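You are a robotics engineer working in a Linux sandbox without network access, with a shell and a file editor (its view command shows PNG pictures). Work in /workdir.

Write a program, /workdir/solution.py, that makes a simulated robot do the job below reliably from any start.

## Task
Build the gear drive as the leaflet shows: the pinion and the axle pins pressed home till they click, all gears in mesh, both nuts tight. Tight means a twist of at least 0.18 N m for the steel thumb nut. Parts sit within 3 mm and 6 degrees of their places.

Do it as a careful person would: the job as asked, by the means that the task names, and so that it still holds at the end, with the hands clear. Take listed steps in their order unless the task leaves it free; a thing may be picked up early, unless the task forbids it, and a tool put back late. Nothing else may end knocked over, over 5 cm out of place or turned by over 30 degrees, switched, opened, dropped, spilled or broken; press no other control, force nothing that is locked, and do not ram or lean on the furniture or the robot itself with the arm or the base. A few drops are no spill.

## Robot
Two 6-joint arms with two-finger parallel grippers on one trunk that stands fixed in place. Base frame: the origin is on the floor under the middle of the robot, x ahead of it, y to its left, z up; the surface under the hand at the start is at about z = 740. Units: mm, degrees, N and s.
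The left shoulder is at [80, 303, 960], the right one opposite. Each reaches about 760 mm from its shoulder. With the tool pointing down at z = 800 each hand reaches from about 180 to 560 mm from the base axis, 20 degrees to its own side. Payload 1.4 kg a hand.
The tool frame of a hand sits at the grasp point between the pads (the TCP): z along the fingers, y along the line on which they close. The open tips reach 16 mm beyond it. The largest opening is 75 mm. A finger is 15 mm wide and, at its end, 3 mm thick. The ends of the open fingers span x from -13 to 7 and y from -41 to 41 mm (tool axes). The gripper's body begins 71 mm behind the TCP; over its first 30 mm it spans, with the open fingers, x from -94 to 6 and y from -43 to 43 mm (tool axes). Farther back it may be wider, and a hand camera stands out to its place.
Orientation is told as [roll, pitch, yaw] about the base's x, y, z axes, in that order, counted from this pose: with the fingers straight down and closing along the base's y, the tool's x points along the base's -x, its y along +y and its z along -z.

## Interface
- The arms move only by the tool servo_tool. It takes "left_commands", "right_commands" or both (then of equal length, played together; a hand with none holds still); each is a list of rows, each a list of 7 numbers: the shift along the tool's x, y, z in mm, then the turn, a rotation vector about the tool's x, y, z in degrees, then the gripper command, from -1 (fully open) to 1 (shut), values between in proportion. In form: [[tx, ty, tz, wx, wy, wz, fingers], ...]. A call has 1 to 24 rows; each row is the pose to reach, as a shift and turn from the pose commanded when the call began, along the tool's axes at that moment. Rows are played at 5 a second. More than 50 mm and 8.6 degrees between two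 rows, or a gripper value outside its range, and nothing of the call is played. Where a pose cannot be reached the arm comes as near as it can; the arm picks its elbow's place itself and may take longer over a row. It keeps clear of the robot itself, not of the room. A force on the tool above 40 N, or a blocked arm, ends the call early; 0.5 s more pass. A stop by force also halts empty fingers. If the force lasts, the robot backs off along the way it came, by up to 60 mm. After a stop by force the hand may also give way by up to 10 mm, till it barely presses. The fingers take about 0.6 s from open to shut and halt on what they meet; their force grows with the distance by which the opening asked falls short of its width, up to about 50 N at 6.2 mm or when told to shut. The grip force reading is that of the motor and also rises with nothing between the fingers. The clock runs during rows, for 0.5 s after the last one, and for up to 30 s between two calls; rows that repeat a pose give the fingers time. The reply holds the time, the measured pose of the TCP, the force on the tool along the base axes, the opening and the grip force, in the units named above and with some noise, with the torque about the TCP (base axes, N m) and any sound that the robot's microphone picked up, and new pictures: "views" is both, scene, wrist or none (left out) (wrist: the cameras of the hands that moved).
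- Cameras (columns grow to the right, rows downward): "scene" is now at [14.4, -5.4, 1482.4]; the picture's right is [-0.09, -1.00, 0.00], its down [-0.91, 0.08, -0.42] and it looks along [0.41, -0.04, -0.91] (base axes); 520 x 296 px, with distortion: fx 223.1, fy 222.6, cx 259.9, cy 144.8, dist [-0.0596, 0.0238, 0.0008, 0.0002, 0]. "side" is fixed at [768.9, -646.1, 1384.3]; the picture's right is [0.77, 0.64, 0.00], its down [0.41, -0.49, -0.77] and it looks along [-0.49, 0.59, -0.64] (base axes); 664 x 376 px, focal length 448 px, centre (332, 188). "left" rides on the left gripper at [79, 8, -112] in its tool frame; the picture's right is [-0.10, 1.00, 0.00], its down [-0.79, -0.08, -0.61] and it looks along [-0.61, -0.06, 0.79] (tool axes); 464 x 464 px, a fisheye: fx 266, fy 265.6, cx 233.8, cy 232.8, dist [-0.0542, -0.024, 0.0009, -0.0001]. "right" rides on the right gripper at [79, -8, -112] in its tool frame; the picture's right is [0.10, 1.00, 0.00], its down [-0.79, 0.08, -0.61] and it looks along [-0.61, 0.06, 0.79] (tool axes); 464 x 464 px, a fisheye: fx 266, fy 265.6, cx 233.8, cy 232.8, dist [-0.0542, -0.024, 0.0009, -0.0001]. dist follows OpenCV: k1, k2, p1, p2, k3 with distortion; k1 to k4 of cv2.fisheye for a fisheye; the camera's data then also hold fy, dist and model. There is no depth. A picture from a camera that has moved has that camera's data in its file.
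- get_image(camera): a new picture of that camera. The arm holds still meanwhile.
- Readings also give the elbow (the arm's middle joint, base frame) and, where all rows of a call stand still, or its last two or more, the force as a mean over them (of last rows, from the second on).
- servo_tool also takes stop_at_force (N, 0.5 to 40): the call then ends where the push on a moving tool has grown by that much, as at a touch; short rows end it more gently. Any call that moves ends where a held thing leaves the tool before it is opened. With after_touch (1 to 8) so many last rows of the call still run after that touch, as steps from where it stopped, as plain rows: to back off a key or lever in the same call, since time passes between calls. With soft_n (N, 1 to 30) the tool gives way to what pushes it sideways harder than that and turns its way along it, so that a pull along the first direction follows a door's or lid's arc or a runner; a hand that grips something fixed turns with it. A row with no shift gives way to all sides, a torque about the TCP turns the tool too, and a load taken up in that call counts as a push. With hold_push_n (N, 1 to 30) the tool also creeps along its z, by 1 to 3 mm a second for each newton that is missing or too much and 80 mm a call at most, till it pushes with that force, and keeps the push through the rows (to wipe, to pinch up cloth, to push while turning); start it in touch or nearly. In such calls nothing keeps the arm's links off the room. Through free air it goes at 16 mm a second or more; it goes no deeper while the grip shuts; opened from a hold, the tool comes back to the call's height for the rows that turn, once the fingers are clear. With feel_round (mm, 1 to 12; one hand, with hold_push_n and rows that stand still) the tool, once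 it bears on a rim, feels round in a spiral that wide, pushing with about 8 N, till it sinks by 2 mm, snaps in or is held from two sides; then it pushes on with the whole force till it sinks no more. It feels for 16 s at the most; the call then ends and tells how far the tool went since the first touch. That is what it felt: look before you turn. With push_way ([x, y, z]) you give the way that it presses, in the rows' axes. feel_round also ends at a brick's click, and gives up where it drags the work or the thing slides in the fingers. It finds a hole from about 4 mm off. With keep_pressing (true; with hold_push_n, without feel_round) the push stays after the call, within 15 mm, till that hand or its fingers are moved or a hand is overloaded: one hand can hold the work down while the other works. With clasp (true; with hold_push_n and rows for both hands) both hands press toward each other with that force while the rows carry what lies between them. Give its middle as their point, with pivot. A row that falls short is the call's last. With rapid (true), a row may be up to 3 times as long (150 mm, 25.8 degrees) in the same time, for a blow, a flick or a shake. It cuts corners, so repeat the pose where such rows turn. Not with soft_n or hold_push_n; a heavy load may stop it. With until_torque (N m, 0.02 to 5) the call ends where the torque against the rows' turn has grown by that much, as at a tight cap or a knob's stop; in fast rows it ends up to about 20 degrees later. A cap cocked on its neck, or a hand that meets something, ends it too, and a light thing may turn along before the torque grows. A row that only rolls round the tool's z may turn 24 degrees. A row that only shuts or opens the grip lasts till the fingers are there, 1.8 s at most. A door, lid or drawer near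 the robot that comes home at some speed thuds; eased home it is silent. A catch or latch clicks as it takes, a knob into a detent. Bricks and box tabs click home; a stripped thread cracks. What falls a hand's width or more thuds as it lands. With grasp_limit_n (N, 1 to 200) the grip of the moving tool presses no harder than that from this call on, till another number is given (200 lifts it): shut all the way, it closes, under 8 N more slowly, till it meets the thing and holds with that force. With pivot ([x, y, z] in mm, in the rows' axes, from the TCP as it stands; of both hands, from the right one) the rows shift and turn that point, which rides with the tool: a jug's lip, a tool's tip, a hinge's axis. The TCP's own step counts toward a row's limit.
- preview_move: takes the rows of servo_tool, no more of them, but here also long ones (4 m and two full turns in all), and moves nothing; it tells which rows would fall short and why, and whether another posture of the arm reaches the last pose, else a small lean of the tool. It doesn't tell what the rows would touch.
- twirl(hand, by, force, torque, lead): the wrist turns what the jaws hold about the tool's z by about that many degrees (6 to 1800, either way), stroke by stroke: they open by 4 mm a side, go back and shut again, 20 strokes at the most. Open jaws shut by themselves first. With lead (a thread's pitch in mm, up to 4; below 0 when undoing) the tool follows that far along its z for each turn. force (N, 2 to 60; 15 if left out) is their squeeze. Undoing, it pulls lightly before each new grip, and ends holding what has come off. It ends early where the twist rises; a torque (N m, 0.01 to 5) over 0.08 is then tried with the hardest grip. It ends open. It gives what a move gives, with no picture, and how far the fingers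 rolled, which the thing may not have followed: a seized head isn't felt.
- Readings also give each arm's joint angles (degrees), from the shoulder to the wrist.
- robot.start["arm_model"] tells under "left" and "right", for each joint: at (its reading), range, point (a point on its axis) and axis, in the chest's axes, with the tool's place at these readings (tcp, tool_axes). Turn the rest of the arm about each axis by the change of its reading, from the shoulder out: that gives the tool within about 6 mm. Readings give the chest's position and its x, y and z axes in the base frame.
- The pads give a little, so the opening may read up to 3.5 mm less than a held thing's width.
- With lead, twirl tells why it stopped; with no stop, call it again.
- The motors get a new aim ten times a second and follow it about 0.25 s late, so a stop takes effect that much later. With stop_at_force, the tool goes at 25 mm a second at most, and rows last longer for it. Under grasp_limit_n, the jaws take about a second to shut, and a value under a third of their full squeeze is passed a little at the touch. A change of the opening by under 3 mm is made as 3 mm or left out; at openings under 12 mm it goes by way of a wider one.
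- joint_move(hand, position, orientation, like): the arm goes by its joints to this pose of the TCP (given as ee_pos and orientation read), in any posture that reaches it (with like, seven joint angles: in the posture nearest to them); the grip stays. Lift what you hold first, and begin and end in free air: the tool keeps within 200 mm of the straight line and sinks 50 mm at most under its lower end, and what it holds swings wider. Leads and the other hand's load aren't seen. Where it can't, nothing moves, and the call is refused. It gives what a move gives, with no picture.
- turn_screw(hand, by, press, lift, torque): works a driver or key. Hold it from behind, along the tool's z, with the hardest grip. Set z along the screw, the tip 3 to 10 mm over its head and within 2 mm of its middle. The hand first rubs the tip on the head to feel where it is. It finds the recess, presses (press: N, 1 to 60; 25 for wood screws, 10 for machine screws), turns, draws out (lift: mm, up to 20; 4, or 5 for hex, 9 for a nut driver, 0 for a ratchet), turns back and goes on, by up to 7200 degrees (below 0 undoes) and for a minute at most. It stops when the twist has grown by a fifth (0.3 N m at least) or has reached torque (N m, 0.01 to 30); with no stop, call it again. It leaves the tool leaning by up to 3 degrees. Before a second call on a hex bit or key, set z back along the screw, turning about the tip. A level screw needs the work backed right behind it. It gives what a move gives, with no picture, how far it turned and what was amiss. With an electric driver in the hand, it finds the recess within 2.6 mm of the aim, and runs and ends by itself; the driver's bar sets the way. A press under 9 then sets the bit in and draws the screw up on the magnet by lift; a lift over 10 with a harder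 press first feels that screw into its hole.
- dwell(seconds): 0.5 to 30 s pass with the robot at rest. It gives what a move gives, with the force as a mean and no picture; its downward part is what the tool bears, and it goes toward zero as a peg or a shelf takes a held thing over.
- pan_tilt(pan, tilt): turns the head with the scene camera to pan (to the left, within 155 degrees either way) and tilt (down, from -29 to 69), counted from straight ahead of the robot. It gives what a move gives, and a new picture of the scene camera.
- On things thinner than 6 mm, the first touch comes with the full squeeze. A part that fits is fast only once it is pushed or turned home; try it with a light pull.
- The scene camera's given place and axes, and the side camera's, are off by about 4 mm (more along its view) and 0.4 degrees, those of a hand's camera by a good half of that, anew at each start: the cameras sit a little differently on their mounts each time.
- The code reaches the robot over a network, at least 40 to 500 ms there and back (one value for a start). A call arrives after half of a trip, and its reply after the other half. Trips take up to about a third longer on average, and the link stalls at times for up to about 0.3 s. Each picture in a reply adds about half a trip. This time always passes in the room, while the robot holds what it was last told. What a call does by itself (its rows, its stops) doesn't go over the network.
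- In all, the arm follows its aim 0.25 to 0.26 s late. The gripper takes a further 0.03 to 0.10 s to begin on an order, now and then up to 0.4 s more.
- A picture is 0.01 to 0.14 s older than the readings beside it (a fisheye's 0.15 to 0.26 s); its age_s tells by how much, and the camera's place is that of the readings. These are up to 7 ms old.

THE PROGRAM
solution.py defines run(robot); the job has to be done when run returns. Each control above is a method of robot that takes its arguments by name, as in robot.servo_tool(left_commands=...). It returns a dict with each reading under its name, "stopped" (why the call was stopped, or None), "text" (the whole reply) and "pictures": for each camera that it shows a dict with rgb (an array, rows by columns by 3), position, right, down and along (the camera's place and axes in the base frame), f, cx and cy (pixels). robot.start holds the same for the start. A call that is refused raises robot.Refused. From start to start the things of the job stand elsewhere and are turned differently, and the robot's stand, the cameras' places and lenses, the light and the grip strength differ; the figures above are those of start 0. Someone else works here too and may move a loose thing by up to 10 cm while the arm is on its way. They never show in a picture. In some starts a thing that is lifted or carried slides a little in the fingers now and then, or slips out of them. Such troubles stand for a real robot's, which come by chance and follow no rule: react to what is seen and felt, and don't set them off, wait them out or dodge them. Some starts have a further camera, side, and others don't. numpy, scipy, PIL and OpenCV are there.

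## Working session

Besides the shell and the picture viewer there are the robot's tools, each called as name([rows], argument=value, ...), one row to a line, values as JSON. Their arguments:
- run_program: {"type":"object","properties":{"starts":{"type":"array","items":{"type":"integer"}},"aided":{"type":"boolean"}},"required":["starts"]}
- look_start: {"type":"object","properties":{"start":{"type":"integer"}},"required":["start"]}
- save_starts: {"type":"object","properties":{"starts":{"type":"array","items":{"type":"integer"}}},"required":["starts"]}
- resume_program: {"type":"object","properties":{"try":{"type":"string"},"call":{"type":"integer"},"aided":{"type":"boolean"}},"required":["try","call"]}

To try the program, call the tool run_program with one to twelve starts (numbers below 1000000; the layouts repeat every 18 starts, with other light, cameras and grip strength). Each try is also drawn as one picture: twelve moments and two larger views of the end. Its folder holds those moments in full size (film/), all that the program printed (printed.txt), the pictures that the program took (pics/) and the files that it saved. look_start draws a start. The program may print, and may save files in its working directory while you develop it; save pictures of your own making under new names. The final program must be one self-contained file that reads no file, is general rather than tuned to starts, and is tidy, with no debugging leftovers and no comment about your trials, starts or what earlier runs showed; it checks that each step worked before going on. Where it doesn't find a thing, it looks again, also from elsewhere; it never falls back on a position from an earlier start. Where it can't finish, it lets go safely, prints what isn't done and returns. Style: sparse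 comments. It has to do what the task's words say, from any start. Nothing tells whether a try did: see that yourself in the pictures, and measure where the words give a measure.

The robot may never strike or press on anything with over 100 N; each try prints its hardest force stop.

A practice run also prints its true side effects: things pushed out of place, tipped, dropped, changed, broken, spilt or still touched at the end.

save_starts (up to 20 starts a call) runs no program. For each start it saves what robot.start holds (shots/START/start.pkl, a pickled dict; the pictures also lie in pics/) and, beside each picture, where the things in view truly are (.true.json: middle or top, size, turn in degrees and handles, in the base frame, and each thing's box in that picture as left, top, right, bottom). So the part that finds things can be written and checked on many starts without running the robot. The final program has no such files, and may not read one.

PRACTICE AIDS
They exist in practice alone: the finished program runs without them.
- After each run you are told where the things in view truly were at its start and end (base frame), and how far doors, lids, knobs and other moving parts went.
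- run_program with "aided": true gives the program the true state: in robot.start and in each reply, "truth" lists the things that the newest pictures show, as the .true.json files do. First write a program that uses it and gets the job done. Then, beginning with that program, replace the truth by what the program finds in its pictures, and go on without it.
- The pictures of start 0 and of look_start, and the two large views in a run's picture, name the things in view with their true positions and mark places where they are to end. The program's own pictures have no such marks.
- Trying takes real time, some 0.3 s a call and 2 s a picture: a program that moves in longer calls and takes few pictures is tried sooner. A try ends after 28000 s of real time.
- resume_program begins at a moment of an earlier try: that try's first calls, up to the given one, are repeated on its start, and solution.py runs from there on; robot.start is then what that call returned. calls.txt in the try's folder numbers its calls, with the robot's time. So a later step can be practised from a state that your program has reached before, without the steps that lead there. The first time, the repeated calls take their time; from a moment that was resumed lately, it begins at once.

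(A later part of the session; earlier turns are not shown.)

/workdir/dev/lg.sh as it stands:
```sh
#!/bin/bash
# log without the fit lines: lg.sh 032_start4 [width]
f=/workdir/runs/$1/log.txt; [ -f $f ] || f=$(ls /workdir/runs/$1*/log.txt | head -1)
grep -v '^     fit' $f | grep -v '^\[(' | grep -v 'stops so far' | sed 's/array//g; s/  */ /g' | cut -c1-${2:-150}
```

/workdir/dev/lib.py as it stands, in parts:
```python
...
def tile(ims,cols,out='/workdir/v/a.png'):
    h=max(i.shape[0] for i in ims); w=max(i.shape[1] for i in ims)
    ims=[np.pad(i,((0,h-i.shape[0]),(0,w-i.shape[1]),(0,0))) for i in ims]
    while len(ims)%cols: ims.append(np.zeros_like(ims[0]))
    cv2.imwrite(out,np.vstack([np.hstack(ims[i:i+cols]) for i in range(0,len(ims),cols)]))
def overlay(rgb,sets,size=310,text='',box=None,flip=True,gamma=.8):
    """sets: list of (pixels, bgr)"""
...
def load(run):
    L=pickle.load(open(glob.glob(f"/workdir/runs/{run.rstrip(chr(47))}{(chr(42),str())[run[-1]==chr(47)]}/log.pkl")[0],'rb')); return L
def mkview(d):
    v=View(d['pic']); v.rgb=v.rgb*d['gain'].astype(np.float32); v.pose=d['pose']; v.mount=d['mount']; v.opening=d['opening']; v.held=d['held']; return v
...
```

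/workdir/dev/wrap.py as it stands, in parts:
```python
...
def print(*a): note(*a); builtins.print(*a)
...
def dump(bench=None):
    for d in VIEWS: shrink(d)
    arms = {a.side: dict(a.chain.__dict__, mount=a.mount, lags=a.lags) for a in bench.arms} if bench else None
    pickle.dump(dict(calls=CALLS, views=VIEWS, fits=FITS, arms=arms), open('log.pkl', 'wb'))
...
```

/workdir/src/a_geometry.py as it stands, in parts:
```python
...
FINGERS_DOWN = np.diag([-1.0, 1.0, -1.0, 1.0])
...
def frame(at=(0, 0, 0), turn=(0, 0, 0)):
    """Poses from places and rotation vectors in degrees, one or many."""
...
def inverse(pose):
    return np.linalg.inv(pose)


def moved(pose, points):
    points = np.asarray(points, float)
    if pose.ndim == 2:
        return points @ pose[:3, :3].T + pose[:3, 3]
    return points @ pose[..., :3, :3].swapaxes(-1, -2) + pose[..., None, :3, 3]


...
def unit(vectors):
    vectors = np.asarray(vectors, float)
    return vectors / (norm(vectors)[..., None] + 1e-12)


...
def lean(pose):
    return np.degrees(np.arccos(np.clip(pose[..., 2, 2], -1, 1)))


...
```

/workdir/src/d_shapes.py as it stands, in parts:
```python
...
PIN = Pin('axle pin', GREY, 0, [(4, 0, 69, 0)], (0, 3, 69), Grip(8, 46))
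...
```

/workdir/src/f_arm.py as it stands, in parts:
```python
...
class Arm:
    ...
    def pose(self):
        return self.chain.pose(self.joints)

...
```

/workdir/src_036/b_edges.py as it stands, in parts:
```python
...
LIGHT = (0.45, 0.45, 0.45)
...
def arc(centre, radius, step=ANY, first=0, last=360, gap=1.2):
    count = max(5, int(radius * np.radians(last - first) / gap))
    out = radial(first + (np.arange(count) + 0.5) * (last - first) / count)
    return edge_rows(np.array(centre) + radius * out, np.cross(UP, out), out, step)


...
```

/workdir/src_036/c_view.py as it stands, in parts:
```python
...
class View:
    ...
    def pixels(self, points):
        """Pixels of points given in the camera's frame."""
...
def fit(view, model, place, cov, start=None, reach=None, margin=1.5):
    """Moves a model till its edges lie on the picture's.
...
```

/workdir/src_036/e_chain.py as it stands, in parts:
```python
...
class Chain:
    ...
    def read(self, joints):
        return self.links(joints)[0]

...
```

View /workdir/v/a.png

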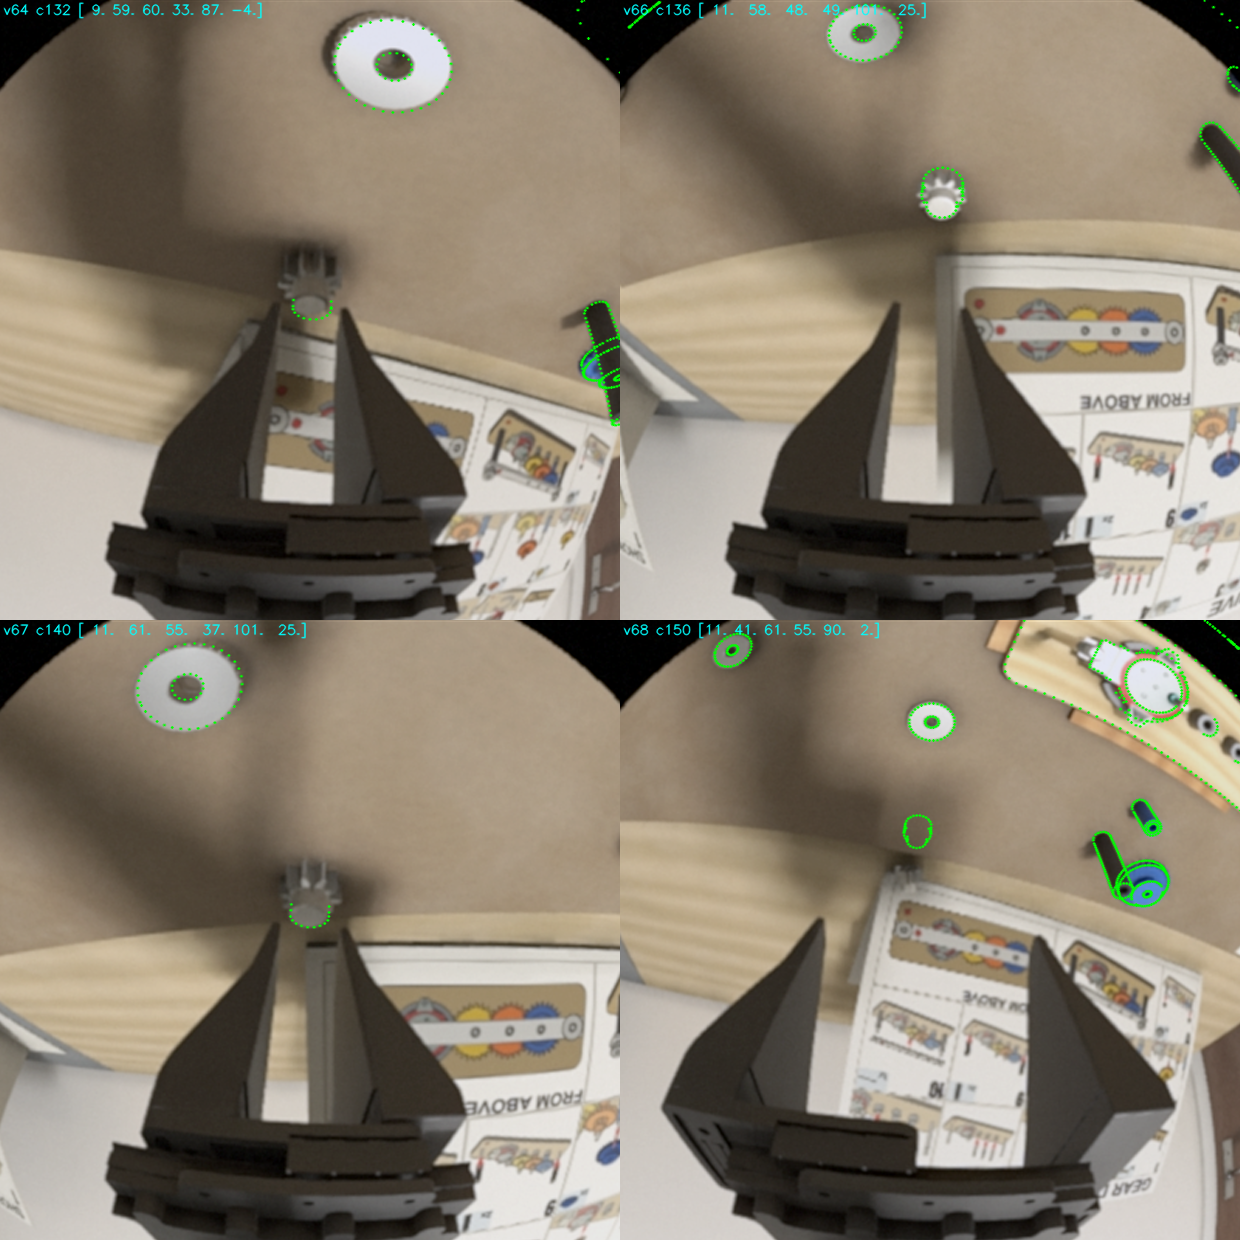

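```bash
cd /workdir; cat > dev/t35.py <<'E'
exec(open('/workdir/dev/lib.py').read())
ims=[];S=[]
for f in sorted(glob.glob('/workdir/runs/03[57]_*/log.pkl')):
    L=pickle.load(open(f,'rb')); name=f.split('/')[-2]
    V=[(n,d) for n,d in enumerate(L['views']) if d['held'] and d['held'][0][1]==PIN.cylinders]
    S+=[(name,n,d) for n,d in V]
    for n,d in [V[k] for k in (0,-1) if V]:
        v=mkview(d); p=inverse(v.mount)@d['held'][0][0]
        px=v.pixels(moved(p,np.array([(0,0,0),(0,0,5),(0,0,10),(0,0,15.)])))
        tip=(v.pose@p)[:3,3]
        ims.append(overlay(v.rgb,[(px,(0,255,0))],size=208,box=(*px[1],32),flip=False,text=f"{name[-2:]} v{n} t{lean(FINGERS_DOWN@d['held'][0][0]):.0f} z{tip[2]:.0f}"))
pickle.dump(S,open('/tmp/pins.pkl','wb')); tile(ims[:30],6)
E
python3 dev/t35.py; sed -n 1,80p src/b_edges.py
```

```text
# ---------------------------------------------------------------- edge models
# An edge point is a row of 12: place, tangent, outward way, and the colour step
# from outside to inside (zero where any step will do).

ANY = (0, 0, 0)
LIGHT = (0.45, 0.45, 0.45)
DARK = (-0.45, -0.45, -0.45)
PALE = (0, 1, 0)
GREY = (-1.3, -0.3, 1.8)
RED = (0.6, -0.9, 0)
YELLOW = (0.2, 0.6, -1)
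ORANGE = (0.9, -0.3, -0.8)
BLUE = (-0.8, 0, 0.8)
WOOD = (1.2, 0, -0.8)
TEAL = (-1.2, 0.4, 0.4)


def edge_rows(places, tangents, outward, step):
    places = np.asarray(places, float)
    return np.hstack([np.broadcast_to(np.asarray(a, float), places.shape)
                      for a in (places, tangents, outward, step)])


def arc(centre, radius, step=ANY, first=0, last=360, gap=1.2):
    count = max(5, int(radius * np.radians(last - first) / gap))
    out = radial(first + (np.arange(count) + 0.5) * (last - first) / count)
    return edge_rows(np.array(centre) + radius * out, np.cross(UP, out), out, step)


def line(a, b, outward, step=ANY, gap=2.0):
    a, b = np.array(a, float), np.array(b, float)
    count = max(1, int(norm(b - a) / gap))
    return edge_rows(a + np.outer((np.arange(count) + 0.5) / count, b - a), unit(b - a), outward, step)


def outline(corners, height, step=ANY, gap=2.0):
    """The edges along corners that run counterclockwise."""
    corners = np.c_[corners, np.full(len(corners), height)]
    ways = np.diff(corners, axis=0)
    counts = np.maximum(norm(ways) // gap, 1).astype(int)
    side = np.repeat(np.arange(len(ways)), counts)
    shares = (np.arange(len(side)) - (np.cumsum(counts) - counts)[side] + 0.5) / counts[side]
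    tangents = unit(ways)[side]
    return edge_rows(corners[side] + shares[:, None] * ways[side], tangents, np.cross(tangents, UP), step)


def facing(edges, eye):
    return ((eye - edges[:, :3]) * edges[:, 6:9]).sum(1) > 0


def top_rim(edges, eye, crease=LIGHT):
    """A top's outline: where its wall shows, it is only a crease."""
    edges[facing(edges, eye), 9:] = crease
    return edges


def flanks(centre, radius, foot, top, eye, step):
    way = eye[:2] - centre
    half = np.degrees(np.arccos(min(1, radius / norm(way))))
    middle = np.degrees(np.arctan2(way[1], way[0]))
    return np.vstack([line(np.r_[centre, foot] + radius * out, np.r_[centre, top] + radius * out, out, step, 1.2)
                      for out in radial(middle + np.array([-half, half]))])


def drum(centre, radius, foot, top, eye, step, crease=LIGHT):
    low = arc((*centre, foot), radius, step)
    return np.vstack([top_rim(arc((*centre, top), radius, step), eye, crease), low[facing(low, eye)],
                      flanks(centre, radius, foot, top, eye, step)])


def cog(teeth, radius, foot, top, eye, step):
    """A toothed wheel; ten teeth have a tooth on the x axis, more have a gap there."""
    profile = [(radius - 3.6, -2.0, 0), (radius, -0.6, 0), (radius, 0.6, 0), (radius - 3.6, 2.0, 0)]
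    corners = moved(spin((np.arange(teeth + 1) + 0.5 * (teeth > 10)) * 360 / teeth), profile).reshape(-1, 3)
    rim = outline(corners[:4 * teeth + 1, :2], top, step)
    low = rim - np.r_[(top - foot) * UP, np.zeros(9)]
    toward = (unit(low[:, :2]) * unit(eye[:2] - low[:, :2])).sum(1) > 0.5
    return np.vstack([top_rim(rim, eye), low[toward & facing(low, eye) & (norm(low[:, :2]) > radius - 1)]])
```

View /workdir/v/a.png

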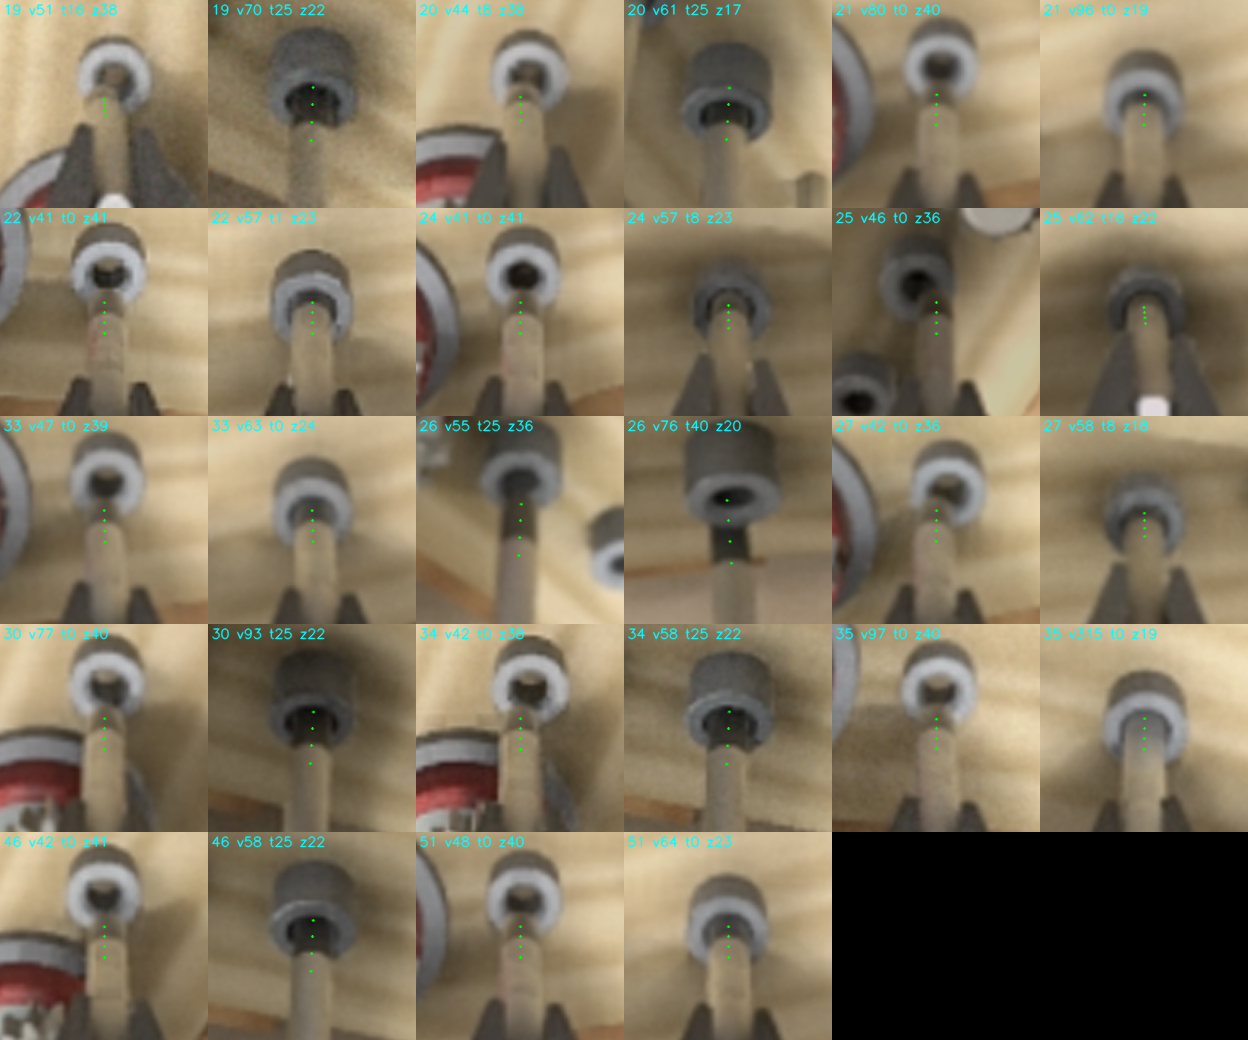

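```bash
cd /workdir; python3 - <<'E'
import glob,re,collections,numpy as np
slip=collections.Counter(); slid=collections.Counter(); unseen=[]; N=0; G=[]; T=collections.Counter()
for f in sorted(glob.glob('runs/0[23]*/log.txt')):
    step=None; ins=[]
    def end():
        if step and ins and ins[-1]<0.45: unseen.append((f.split('/')[1],step,ins[-3:]))
    for l in open(f):
        if l.startswith('STEP'): end(); step=' '.join(l.split()[1:-2]); ins=[]; N+=1
        if not step: continue
        k=re.sub(r' \d$','',step)
        if 'TROUBLE' in l and ('left the tool' in l or 'slipped' in l): slip[k]+=1
        if 'TROUBLE' in l and f>'runs/035': T[re.sub(r'(the )?(yellow |orange |blue )?(motor|pinion|axle pin|spacer|gear|sleeve|bridge bar|thumb nut)','X',l.split('TROUBLE')[1].strip())[:60]]+=1
        if '] slid' in l: slid[k]+=1
        if '] inspect' in l: ins.append(float(l.split()[-1]))
        if (m:=re.search(r'\] grip \[\s*(\S+)\s+(\S+)\s+([-\d.]+)',l)) and f>'runs/035': G.append([float(x) for x in m.groups()])
print(N,'slip',dict(slip)); print('slid',dict(slid)); print(unseen); print(T.most_common())
G=np.array(G); print(len(G),np.percentile(np.hypot(G[:,0],G[:,1]),[50,75,90,97]),np.percentile(G[:,2],[3,10,25,50,75,90,97]))
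E
cat > dev/t36.py <<'E'
exec(open('/workdir/dev/lib.py').read())
S=pickle.load(open('/tmp/pins.pkl','rb')); out=[]
for name,n,d in S:
    v=mkview(d); p=inverse(v.mount)@d['held'][0][0]; v.held=[]
    def model(eye,coarse):
        a=arc((0,0,14),4,LIGHT,gap=.5); a=a[(unit(a[:,:2])@unit(eye[:2]))>.45]; return a
    f=fit(v,model,lambda x:p@frame((0,0,x[0])),np.diag([3.**2]),reach=4)
    out.append((round(float(np.degrees(np.arctan2(-d['held'][0][0][0,2],-d['held'][0][0][2,2])))/8)*8,f.values[0],f.share,(v.pose@p)[2,3]))
out=np.array(out)
for t in np.unique(out[:,0]):
    o=out[out[:,0]==t]; g=o[o[:,2]>.6]; print(t,len(o),len(g),np.percentile(g[:,1],[10,50,90]) if len(g) else '')
E
python3 dev/t36.py
```

```text
483 slip {'the bridge bar': 1, 'thumb nut': 7, 'the yellow spacer': 1, 'the motor': 3, 'the orange gear': 1, 'the orange spacer': 1, 'axle pin': 1}
slid {'the pinion': 14, 'axle pin': 14, 'the yellow spacer': 1, 'the orange spacer': 1, 'thumb nut': 3, 'sleeve': 1, 'the blue gear': 2, 'the motor': 2}
[('037_start26', 'axle pin 3', [0.26, 0.27, 0.3])]
[('X is not where it was', 20), ('there is no way to take X to its place', 18), ('the fingers did not close on X', 12), ('the right arm was stopped: practice drop', 10), ('the left arm was stopped: practice drop', 9), ('the fingers do not get down round X', 4), ('X cannot be brought to its place as it is held', 3), ('the right arm was stopped: stopped in row 7 (right hand): th', 1), ('the left arm was stopped: stopped in row 19 (left hand): the', 1), ('the left arm was stopped: stopped in row 8 (left hand): the ', 1), ('the right arm was stopped: stopped in row 8 (right hand): th', 1), ('the left arm does not reach there', 1), ('X does not go in', 1), ('the right arm was stopped: stopped in row 9 (right hand): th', 1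), ('something is in the way of X', 1)]
311 [1.10054532 1.56749411 2.19173447 2.92233497] [-2.156 -1.37  -0.95  -0.46   0.195  0.83   1.777]Traceback (most recent call last):
  File "/workdir/dev/t36.py", line 7, in <module>
    f=fit(v,model,lambda x:p@frame((0,0,x[0])),np.diag([3.**2]),reach=4)
  File "/workdir/src/c_view.py", line 204, in fit
    tried = (view.pixels(moved(place(values[:count] + nudges), edges[:, :3])) * normals).sum(2)
                               ~~~~~^^^^^^^^^^^^^^^^^^^^^^^^^
  File "/workdir/dev/t36.py", line 7, in <lambda>
    f=fit(v,model,lambda x:p@frame((0,0,x[0])),np.diag([3.**2]),reach=4)
                             ~~~~~^^^^^^^^^^^^
  File "/workdir/src/a_geometry.py", line 31, in frame
    at, turn = np.broadcast_arrays(np.array(at, float), np.array(turn, float))
                                   ~~~~~~~~^^^^^^^^^^^
ValueError: setting an array element with a sequence. The requested array has an inhomogeneous shape after 1 dimensions. The detected shape was (3,) + inhomogeneous part.
```

```bash
cd /workdir; dev/lg.sh 037_start35 120 | grep -E 'STEP|TROUBLE|stray|plan|insert|set down|slid|felt' | awk '/STEP the motor/,/STEP the yellow gear/' | sed -E 's/(insert [0-9]+ \[[^]]*\] *[-0-9.]+).*/\1/' | tr '\n' ';' | sed 's/  */ /g' | cut -c1-4200
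```

```text
STEP the motor 146.0 37; [37] plan True 58.07 right 0 -16; [46] TROUBLE the motor cannot be brought to its place as it is held; [48] set down 0.0 [350. -66. 0.] 16.27; [56] plan True 52.62 right 0 -16; [64] TROUBLE the motor cannot be brought to its place as it is held; [66] set down 0.0 [350. -66. 0.] 15.8; [73] plan True 55.9 right 0 -16; [80] TROUBLE the motor cannot be brought to its place as it is held; [82] set down 0.0 [ 350. -132. 0.] 16.26; [89] plan True 52.98 right 0 -16; [105] insert 0 [ 0.98 -0.44] 4.18; [105] felt 4.18 [ 0.77 0.09 0.42 -0.02 -0.06 -0. ]; [109] insert 1 [-0.2 -0.08] 3.43; [109] felt 3.43 [ 0.12 0.09 0.24 -0.01 0.17 -0.55]; [113] insert 2 [0.46 0.09] 2.95; [113] felt 2.95 [ 0.18 0.12 0.28 -0. 0.04 -0.26]; [116] insert 3 [-1.1 -0.27] 3.57; [116] felt 3.57 [ 0.17 0.13 0.25 -0.02 0.22 -0.32]; [120] insert 4 [ 0.01 -0.04] 2.65; [120] felt 2.65 [ 0.38 -0.08 0.42 -0.02 -0.06 0.12]; [124] insert 5 [3.04 0.12] 2.11; [124] felt 2.11 [ 0.51 0.05 0.56 0.01 -0.33 -0. ]; [130] insert 6 [-1.37 -1.71] 4.09; [130] felt 4.09 [ 0.27 0.09 0.2 -0.05 0.2 -0.4 ]; [134] insert 7 [-0.21 0.67] 3.12; [134] felt 3.12 [ 0.45 -0.14 0.39 -0.01 -0.07 0.2 ]; [138] insert 8 [ 1.17 -1.62] 3.03; [138] felt 3.03 [ 0.69 -0.21 0.39 -0.05 -0.28 0.38]; [141] insert 9 [ 3.96 -1.15] 2.27; [141] felt 2.27 [ 0.43 -0.05 0.5 0.02 -0.19 0.12]; [144] insert 10 [-3.75 -0.46] 5.68; [144] felt 5.68 [ 0.38 -0.07 0.09 -0.04 0.23 -0.4 ]; [148] insert 11 [ 1.87 -0.31] -2.21; [148] felt -2.21 [-0.04 -0.01 0.34 -0.02 -0.06 0.52]; [152] insert 12 [-0.32 -3.4 ] 3.39; [152] felt 3.39 [ 0.76 -0.28 0.34 -0.04 -0.18 0.47]; [158] insert 13 [ 1.78 -2.64] 2.8; [158] felt 2.8 [ 0.7 -0.24 0.38 -0.02 -0.3 0.37]; [163] insert 14 [-2.42 1.19] 4.24; [163] felt 4.24 [ 0.38 -0.19 0.11 -0.03 0.08 0.06];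 [167] insert 15 [4.1 0.05] 1.43; [171] insert 16 [-3.98 -0.97] 4.54; [171] felt 4.54 [ 0.31 -0.24 0.11 -0.06 0.16 0.04]; [172] TROUBLE the motor does not go in; [175] set down 0.0 [210. -99. 0.] 17.68; [184] plan True 22.76 right 180 0; [200] insert 0 [0.08 0.59] -8.22;STEP the pinion 634.9 204; [204] plan True 24.88 right 330 0; [222] insert 0 [-0.34 -0.59] -7.97;STEP axle pin 1 708.3 229; [229] plan True 5.22 right 135 0; [243] insert 0 [-0.32 -0.08] -3.91;STEP axle pin 2 760.6 248; [248] plan True 4.82 right 150 0; [259] TROUBLE the right arm was stopped: stopped in row 9 (right hand): the held thing left the tool; the commanded pos; [283] stray 0.33 False; [291] plan True 4.83 right 90 0; [310] insert 0 [-0.32 -0.32] -3.39;STEP axle pin 3 993.2 315; [315] plan True 30.94 left 75 25; [318] TROUBLE the axle pin is not where it was; [338] stray 0.33 False; [345] stray 0.33 False; [352] stray 0.33 False; [363] plan True 24.47 left 15 8; [367] TROUBLE the axle pin is not where it was; [391] stray 0.33 False; [396] stray 0.33 False; [403] stray 0.33 False; [416] plan True 27.84 left 150 8; [419] TROUBLE the axle pin is not where it was; [440] stray 0.33 False; [445] plan True 33.38 left 210 -8; [448] TROUBLE the axle pin is not where it was; [468] stray 0.33 False; [475] plan True 33.82 left 105 25; [477] TROUBLE the axle pin is not where it was; [497] stray 0.33 False; [505] stray 0.33 False; [510] stray 0.33 False; [514] plan True 39.45 right 105 25; [521] TROUBLE the axle pin is not where it was; [544] stray 0.33 False; [552] plan True 37.65 left 330 -8; [564] TROUBLE the fingers did not close on the axle pin; [588] stray 0.4 (([277.5 , 61.63, 7.68]), ([-0.4 , -0.91, 0.09])); [597] stray 0.4 (([277.5 , 61.63, 7.68]), ([-0.4 , -0.91, 0.09])); [603] stray 0.4 (([277.5 ,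 61.63, 7.68]), ([-0.4 , -0.91, 0.09])); [603] plan False 98.92 right 180.0 -44.0; [615] set down 9.37 [ -70. -165. 0.65] 34.0; [620] plan True 7.65 left 75 0; [636] insert 0 [0.21 0.36] -6.89;STEP the yellow spacer 2450.8 678; [678] plan True 39.88 left 150 -16; [697] insert 0 [-0.05 0.76] -10.76;STEP the orange spacer 2522.7 701; [701] plan True 38.89 left 60 16; [718] insert 0 [0.45 0.25] -8.99;STEP the blue spacer 2590.8 723; [723] plan True 13.81 left 45 0; [736] insert 0 [ 0.93 -0.43] -9.97;STEP the yellow gear 2641.1 740;
```

```bash
cd /workdir && wc -l src/* && cat dev/build.sh && cat src/a_geometry* src/b_edges* src/c_view*
```

```text
   125 src/a_geometry.py
    80 src/b_edges.py
   210 src/c_view.py
   240 src/d_shapes.py
   129 src/e_chain.py
   202 src/f_arm.py
    55 src/g_room.py
   202 src/h_find.py
   238 src/i_bench.py
   444 src/j_work.py
   297 src/k_job.py
    17 src/l_run.py
  2239 total
#!/bin/bash
cd /workdir; cat src/[a-z]_*.py > solution.py; for f in "$@"; do cat dev/$f.py >> solution.py; done; python3 -c "import ast;ast.parse(open('solution.py').read())"
"""Builds the gear drive of the leaflet.

All places are in the frame of the base plate: x along it toward the red dot,
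y away from the robot, z up from the mat. Lengths are in mm, joints in degrees.
"""
from contextlib import suppress
from copy import copy
from dataclasses import dataclass, replace
from functools import cache, cached_property, partial
from itertools import product

import cv2
import numpy as np
from scipy.optimize import differential_evolution
from scipy.spatial.transform import Rotation

UP = np.array([0.0, 0.0, 1.0])
FINGERS_DOWN = np.diag([-1.0, 1.0, -1.0, 1.0])
PAD = np.array([0.0, 0.0, 9.0])
PLINTH = np.array([(-80, -410, 786), (162, 410, 857.0)])


class Trouble(Exception):
    """A step did not work."""


# ---------------------------------------------------------------- geometry

def frame(at=(0, 0, 0), turn=(0, 0, 0)):
    """Poses from places and rotation vectors in degrees, one or many."""
    at, turn = np.broadcast_arrays(np.array(at, float), np.array(turn, float))
    pose = np.tile(np.eye(4), at.shape[:-1] + (1, 1))
    turns = Rotation.from_rotvec(np.radians(turn).reshape(-1, 3)).as_matrix()
    pose[..., :3, :3] = turns.reshape(at.shape + (3,))
    pose[..., :3, 3] = at
    return pose


def twist(six):
    six = np.asarray(six, float)
    return frame(six[..., :3], six[..., 3:6])


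def untwist(pose):
    turn = Rotation.from_matrix(pose[..., :3, :3].reshape(-1, 3, 3)).as_rotvec(degrees=True)
    return np.concatenate([pose[..., :3, 3], turn.reshape(pose.shape[:-2] + (3,))], -1)


def spin(degrees):
    return frame(turn=np.multiply.outer(degrees, UP))


def inverse(pose):
    return np.linalg.inv(pose)


def moved(pose, points):
    points = np.asarray(points, float)
    if pose.ndim == 2:
        return points @ pose[:3, :3].T + pose[:3, 3]
    return points @ pose[..., :3, :3].swapaxes(-1, -2) + pose[..., None, :3, 3]


def norm(vectors):
    return np.linalg.norm(vectors, axis=-1)


def unit(vectors):
    vectors = np.asarray(vectors, float)
    return vectors / (norm(vectors)[..., None] + 1e-12)


def radial(degrees):
    angle = np.radians(degrees)
    return np.stack([np.cos(angle), np.sin(angle), 0 * angle], -1)


def heading(pose):
    return np.degrees(np.arctan2(pose[..., 1, 0], pose[..., 0, 0]))


def lean(pose):
    return np.degrees(np.arccos(np.clip(pose[..., 2, 2], -1, 1)))


def wrapped(degrees, period=360):
    return (degrees + period / 2) % period - period / 2


def hand_pose(at, yaw, tilt):
    """The hand with its camera behind it, looking toward yaw, and its fingers swung ahead by tilt."""
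    return frame(at) @ spin(yaw) @ frame(turn=np.multiply.outer(tilt, (0, -1, 0))) @ FINGERS_DOWN


def hand_yaw(pose):
    return np.degrees(np.arctan2(-pose[..., 0, 1], pose[..., 1, 1]))


def raised(pose, height):
    return frame(np.multiply.outer(height, UP)) @ pose


def grid(*axes):
    return np.stack(np.meshgrid(*axes, indexing='ij'), -1).reshape(-1, len(axes)).astype(float)


def blocked(points, eye, cylinders):
    """Which points are hidden from the eye by upright cylinders (x, y, radius, foot, top)."""
    if not len(cylinders):
        return np.zeros(len(points), bool)
    x, y, radius, foot, top = np.asarray(cylinders, float).T
    ray = eye - points
    rise = np.where(abs(ray[:, 2:]) < 1e-6, 1e-6, ray[:, 2:])
    a, b = (foot + 0.1 - points[:, 2:]) / rise, (top - 0.1 - points[:, 2:]) / rise
    enter, leave = np.maximum(np.minimum(a, b), 0), np.minimum(np.maximum(a, b), 1)
    off, way = points[:, None, :2] - np.c_[x, y], ray[:, None, :2]
    nearest = np.clip(-(off * way).sum(2) / ((way * way).sum(2) + 1e-9), enter, leave)
    return ((leave > enter) & (norm(off + nearest[..., None] * way) < radius - 0.1)).any(1)


def behind_plinth(points, eye):
    """Which points of the robot's frame are hidden from the eye by the slab that carries the arms."""
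    ends = (PLINTH[:, None] + (7, 0, 0) - eye) / (points - eye + 1e-9)
    enter, leave = ends.min(0).max(-1), ends.max(0).min(-1)
    return (enter < leave) & (enter < 1) & (leave > 0)


# ---------------------------------------------------------------- edge models
# An edge point is a row of 12: place, tangent, outward way, and the colour step
# from outside to inside (zero where any step will do).

ANY = (0, 0, 0)
LIGHT = (0.45, 0.45, 0.45)
DARK = (-0.45, -0.45, -0.45)
PALE = (0, 1, 0)
GREY = (-1.3, -0.3, 1.8)
RED = (0.6, -0.9, 0)
YELLOW = (0.2, 0.6, -1)
ORANGE = (0.9, -0.3, -0.8)
BLUE = (-0.8, 0, 0.8)
WOOD = (1.2, 0, -0.8)
TEAL = (-1.2, 0.4, 0.4)


def edge_rows(places, tangents, outward, step):
    places = np.asarray(places, float)
    return np.hstack([np.broadcast_to(np.asarray(a, float), places.shape)
                      for a in (places, tangents, outward, step)])


def arc(centre, radius, step=ANY, first=0, last=360, gap=1.2):
    count = max(5, int(radius * np.radians(last - first) / gap))
    out = radial(first + (np.arange(count) + 0.5) * (last - first) / count)
    return edge_rows(np.array(centre) + radius * out, np.cross(UP, out), out, step)


def line(a, b, outward, step=ANY, gap=2.0):
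    a, b = np.array(a, float), np.array(b, float)
    count = max(1, int(norm(b - a) / gap))
    return edge_rows(a + np.outer((np.arange(count) + 0.5) / count, b - a), unit(b - a), outward, step)


def outline(corners, height, step=ANY, gap=2.0):
    """The edges along corners that run counterclockwise."""
    corners = np.c_[corners, np.full(len(corners), height)]
    ways = np.diff(corners, axis=0)
    counts = np.maximum(norm(ways) // gap, 1).astype(int)
    side = np.repeat(np.arange(len(ways)), counts)
    shares = (np.arange(len(side)) - (np.cumsum(counts) - counts)[side] + 0.5) / counts[side]
    tangents = unit(ways)[side]
    return edge_rows(corners[side] + shares[:, None] * ways[side], tangents, np.cross(tangents, UP), step)


def facing(edges, eye):
    return ((eye - edges[:, :3]) * edges[:, 6:9]).sum(1) > 0


def top_rim(edges, eye, crease=LIGHT):
    """A top's outline: where its wall shows, it is only a crease."""
    edges[facing(edges, eye), 9:] = crease
    return edges


def flanks(centre, radius, foot, top, eye, step):
    way = eye[:2] - centre
    half = np.degrees(np.arccos(min(1, radius / norm(way))))
    middle = np.degrees(np.arctan2(way[1], way[0]))
    return np.vstack([line(np.r_[centre, foot] + radius * out, np.r_[centre, top] + radius * out, out, step, 1.2)
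                      for out in radial(middle + np.array([-half, half]))])


def drum(centre, radius, foot, top, eye, step, crease=LIGHT):
    low = arc((*centre, foot), radius, step)
    return np.vstack([top_rim(arc((*centre, top), radius, step), eye, crease), low[facing(low, eye)],
                      flanks(centre, radius, foot, top, eye, step)])


def cog(teeth, radius, foot, top, eye, step):
    """A toothed wheel; ten teeth have a tooth on the x axis, more have a gap there."""
    profile = [(radius - 3.6, -2.0, 0), (radius, -0.6, 0), (radius, 0.6, 0), (radius - 3.6, 2.0, 0)]
    corners = moved(spin((np.arange(teeth + 1) + 0.5 * (teeth > 10)) * 360 / teeth), profile).reshape(-1, 3)
    rim = outline(corners[:4 * teeth + 1, :2], top, step)
    low = rim - np.r_[(top - foot) * UP, np.zeros(9)]
    toward = (unit(low[:, :2]) * unit(eye[:2] - low[:, :2])).sum(1) > 0.5
    return np.vstack([top_rim(rim, eye), low[toward & facing(low, eye) & (norm(low[:, :2]) > radius - 1)]])


# ---------------------------------------------------------------- pictures

MAT_COLOUR = np.array([140, 121, 98], np.float32)


def finger_thickness(depth):
    return np.interp(depth, (0, 27, 60, 76), (2.9, 7.9, 22.1, 31))


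def finger_back(depth):
    return np.interp(depth, (0, 36, 47, 58, 66), (-7.2, -36.4, -47, -64, -92))


def finger_edges(opening):
    rows = []
    for s in (-1, 1):
        front = [(6.5, s * (opening / 2 + finger_thickness(d)), 16 - d) for d in (3, 27, 55)]
        back = [(-7.2 - 0.81 * d, s * (opening / 2 + 0.06 + 0.034 * d), 16 - d) for d in (4, 55)]
        rows += [line(a, b, (0, s, 0), DARK) for a, b in zip(front, front[1:])]
        rows += [line(*back, (0, -s, 0), DARK, 3),
                 line((4, s * opening / 2, 16), (-5, s * opening / 2, 16), (0, -s, 0), DARK, 1.2),
                 line((6.5, s * (opening / 2 + 1), 16), (6.5, s * (opening / 2 + 2), 16), UP, DARK, 0.3)]
    return np.vstack(rows)


def in_gripper(points, opening, margin):
    x, y, z = np.moveaxis(points, -1, 0)
    depth = np.clip(16 - z, 0, 60)
    side = abs(y) - opening / 2
    finger = ((z < 16 + margin) & (x < 7 + margin) & (x > finger_back(depth) - margin)
              & (side > -margin) & (side < finger_thickness(depth) + margin))
    return finger | ((z < -58) & (x < 10) & (abs(y) < 60))


def sample(image, pixels):
    flat = pixels.reshape(-1, 2).astype(np.float32)
    padded = np.pad(flat, ((0, 1024 - len(flat) % 1024), (0, 0))).reshape(-1, 1024, 2)
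    values = cv2.remap(image, padded, None, cv2.INTER_LINEAR, borderMode=cv2.BORDER_REPLICATE)
    return values.reshape(-1, *image.shape[2:])[:len(flat)].reshape(pixels.shape[:-1] + image.shape[2:])


class View:
    """A picture with its lens, its pose and what the hand hides in it."""

    def __init__(self, picture):
        self.rgb = picture['rgb'].astype(np.float32)
        self.size = np.array(self.rgb.shape[1::-1])
        self.focal = np.array([picture['f'], picture.get('fy', picture['f'])])
        self.centre = np.array([picture['cx'], picture['cy']])
        self.fisheye = picture.get('model') == 'fisheye'
        self.dist = np.array(picture.get('dist', np.zeros(5)), float)
        axes = np.array([picture['right'], picture['down'], picture['along']], float).T
        self.pose = frame(picture['position'], Rotation.from_matrix(axes).as_rotvec(degrees=True))
        self.on_robot = self.pose
        self.mount = None
        self.opening = 75.0
        self.held = []
        self.blurs = {}

    @cached_property
    def clear(self):
        """A picture that is 1 wherever the hand hides nothing, for a fisheye."""
        bent = (grid(*(np.arange(1.5, size, 4) for size in self.size)) - self.centre) / self.focal
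        angles = np.linspace(0, 1.2, 60)
        radii = (self.pixels(radial(90 - np.degrees(angles))[:, [0, 2, 1]]) - self.centre)[:, 0] / self.focal[0]
        angles = np.interp(norm(bent), radii, angles)[:, None]
        seen = self.shows(300 * np.hstack([np.sin(angles) * unit(bent), np.cos(angles)]), 3)
        return cv2.resize(cv2.erode(np.float32(seen).reshape(self.size // 4).T, None), tuple(self.size))

    def pixels(self, points):
        """Pixels of points given in the camera's frame."""
        x, y, z = np.moveaxis(points, -1, 0)
        k = self.dist
        if self.fisheye:
            r = np.hypot(x, y) + 1e-9
            angle = np.minimum(np.arctan2(r, z), 1.3)
            s = angle * angle
            scale = angle * (1 + s * (k[0] + s * (k[1] + s * (k[2] + s * k[3])))) / r
            return np.stack([x * scale, y * scale], -1) * self.focal + self.centre
        x, y = x / np.maximum(z, 1e-3), y / np.maximum(z, 1e-3)
        s = np.minimum(x * x + y * y, 4)
        scale = 1 + s * (k[0] + s * (k[1] + s * k[4]))
        bent = [x * scale + 2 * k[2] * x * y + k[3] * (s + 2 * x * x),
                y * scale + 2 * k[3] * x * y + k[2] * (s + 2 * y * y)]
        return np.stack(bent, -1) * self.focal + self.centre

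    def shows(self, points, margin=1.5):
        """Which points of the camera's frame are in the picture and not behind the robot."""
        pixels = self.pixels(points)
        seen = ((pixels > 4) & (pixels < self.size - 5)).all(-1) & (points[..., 2] > 0)
        if self.fisheye:
            seen &= norm(pixels - self.centre) < 0.92 * self.focal[0]
        if self.mount is None:
            return seen
        near = points[seen]
        steps = np.minimum(np.arange(50, 190, 2.5), norm(near)[:, None] - 2)
        rays = moved(self.mount, unit(near)[:, None] * steps[..., None])
        free = ~in_gripper(rays, self.opening, margin).any(1)
        free &= ~behind_plinth(moved(self.on_robot, near), self.on_robot[:3, 3])
        for pose, cylinders in self.held:
            to_part = inverse(pose) @ self.mount
            free &= ~blocked(moved(to_part, near), to_part[:3, 3], cylinders)
        seen[seen] = free
        return seen

    def blurred(self, sigma):
        if sigma not in self.blurs:
            self.blurs[sigma] = cv2.GaussianBlur(self.rgb, (0, 0), sigma)
        return self.blurs[sigma]

    def likeness(self, tint):
        """How well each pixel has this tint; a third number lets dark pixels count as well."""
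        logs = np.log((self.blurred(0.7) + 8) / (MAT_COLOUR + 8))
        tints = logs[..., ::2] - logs[..., 1:2]
        tints /= np.maximum(1, 2 * norm(tints))[..., None]
        like = np.exp(-4 * (norm(tints - tint[:2]) / norm(tint[:2])) ** 2)
        if len(tint) > 2:
            like = np.maximum(0.7 * like * (logs[..., 1] < 0.2), np.clip((tint[2] - logs[..., 1]) / 0.4, 0, 1))
        return np.float32(like)

    def balance(self, mat_points):
        """Scales the colours so that the mat looks the same in every picture."""
        points = moved(inverse(self.pose), mat_points)
        colours = sample(self.blurred(1.0), self.pixels(points[self.shows(points, 5)])) + 1
        if len(colours) >= 20:
            green = colours[:, 1:2]
            self.rgb = self.rgb * (MAT_COLOUR / np.median(colours / green, 0) / np.median(green)).astype(np.float32)
            self.blurs = {}


def probe(view, pixels, normals, steps, reach, span):
    """How far along each normal the best colour step lies, and how strong it is."""
    pace = max(0.5, span / 2)
    half = int(round(span / pace))
    count = int(np.ceil(reach / pace)) + 1 + half
    offsets = np.arange(-count, count + 1) * pace
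    places = pixels[:, None] + offsets[:, None] * normals[:, None]
    profile = sample(view.blurred(max(0.8, span / 2)), places)
    change = profile[:, :-2 * half] - profile[:, 2 * half:]
    offsets = offsets[half + 1:-half - 1]
    score = np.where(steps.any(1)[:, None], (change * steps[:, None]).sum(2), 0.7 * norm(change))
    before, here, after = score[:, :-2], score[:, 1:-1], score[:, 2:]
    peaks = np.where((here >= before) & (here > after), np.maximum(here, 0), 0)
    best = np.argmax(np.sqrt(peaks) * np.exp(-0.5 * (offsets / reach) ** 2), 1)
    before, here, after = (a[np.arange(len(best)), best] for a in (before, peaks, after))
    between = np.clip(0.5 * (before - after) / np.minimum(before - 2 * here + after, -1e-6), -0.5, 0.5)
    return offsets[best] + pace * between, here


@dataclass
class Fit:
    values: np.ndarray
    cov: np.ndarray
    edges: np.ndarray
    support: np.ndarray

    @property
    def hits(self):
        return self.support > 0

    @property
    def share(self):
        return self.hits.sum() / max(len(self.hits), 12)

    @property
    def score(self):
        """How much speaks for the model's height: upright edges do not count."""
        return self.support @ (1 - abs(self.edges[:, 5]))


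def fit(view, model, place, cov, start=None, reach=None, margin=1.5):
    """Moves a model till its edges lie on the picture's.

    place(values) is the model's pose in the camera's frame; the values are
    expected near zero with covariance cov. One more unknown, the width that
    blur adds to every shape, is fitted along with them.
    """
    count = len(cov)
    values = np.r_[np.zeros(count) if start is None else start, 0.0]
    prior = np.diag(np.r_[np.zeros(count), 0.2 ** -2])
    prior[:count, :count] = np.linalg.inv(cov)
    nudges = np.vstack([np.zeros(count), 1e-3 * np.eye(count)])
    if reach is None:
        pose = place(values[:count])
        points = model(inverse(pose)[:3, 3], True)[:, :3]
        tried = view.pixels(moved(place(values[:count] + np.vstack([nudges[0], np.linalg.cholesky(cov).T])), points))
        reach = np.clip(2 * np.median(norm(norm(tried[1:] - tried[0]).T)), 3, 35) if len(points) else 3
    for reach in [*np.geomspace(reach, 2, 2 + int(2.2 * np.log(reach / 2))), 2]:
        pose = place(values[:count])
        edges = model(inverse(pose)[:3, 3], reach > 5)
        edges = edges[view.shows(moved(pose, edges[:, :3]), margin)]
        if len(edges) < 6:
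            return Fit(np.zeros(count), cov, edges, np.zeros(len(edges)))
        pixels, along, out = (view.pixels(moved(pose, edges[:, :3] + 0.1 * way))
                              for way in (0, edges[:, 3:6], edges[:, 6:9]))
        normals = unit(along - pixels)[:, ::-1] * (-1, 1)
        normals *= np.where(((out - pixels) * normals).sum(1) < 0, -1, 1)[:, None]
        shift, strength = probe(view, pixels, normals, edges[:, 9:], reach, np.clip(reach / 4, 1, 4))
        goal = (pixels * normals).sum(1) + shift
        trust = np.where(strength > 4, np.minimum(strength / 20, 1), 0)
        for scale in (0.7 * reach, 0.4 * reach, max(0.25 * reach, 0.5)):
            tried = (view.pixels(moved(place(values[:count] + nudges), edges[:, :3])) * normals).sum(2)
            miss = tried[0] + values[count] - goal
            slopes = np.c_[(tried[1:] - tried[0]).T / 1e-3, np.ones(len(miss))]
            weight = trust / (1 + (miss / scale) ** 2) ** 2 / (2 * scale) ** 2
            precision = slopes.T @ (slopes * weight[:, None]) + prior
            values = values - np.linalg.solve(precision, slopes.T @ (weight * miss) + prior @ values)
    return Fit(values[:count], np.linalg.inv(precision)[:count, :count], edges, trust * (abs(miss) < 0.8))
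```

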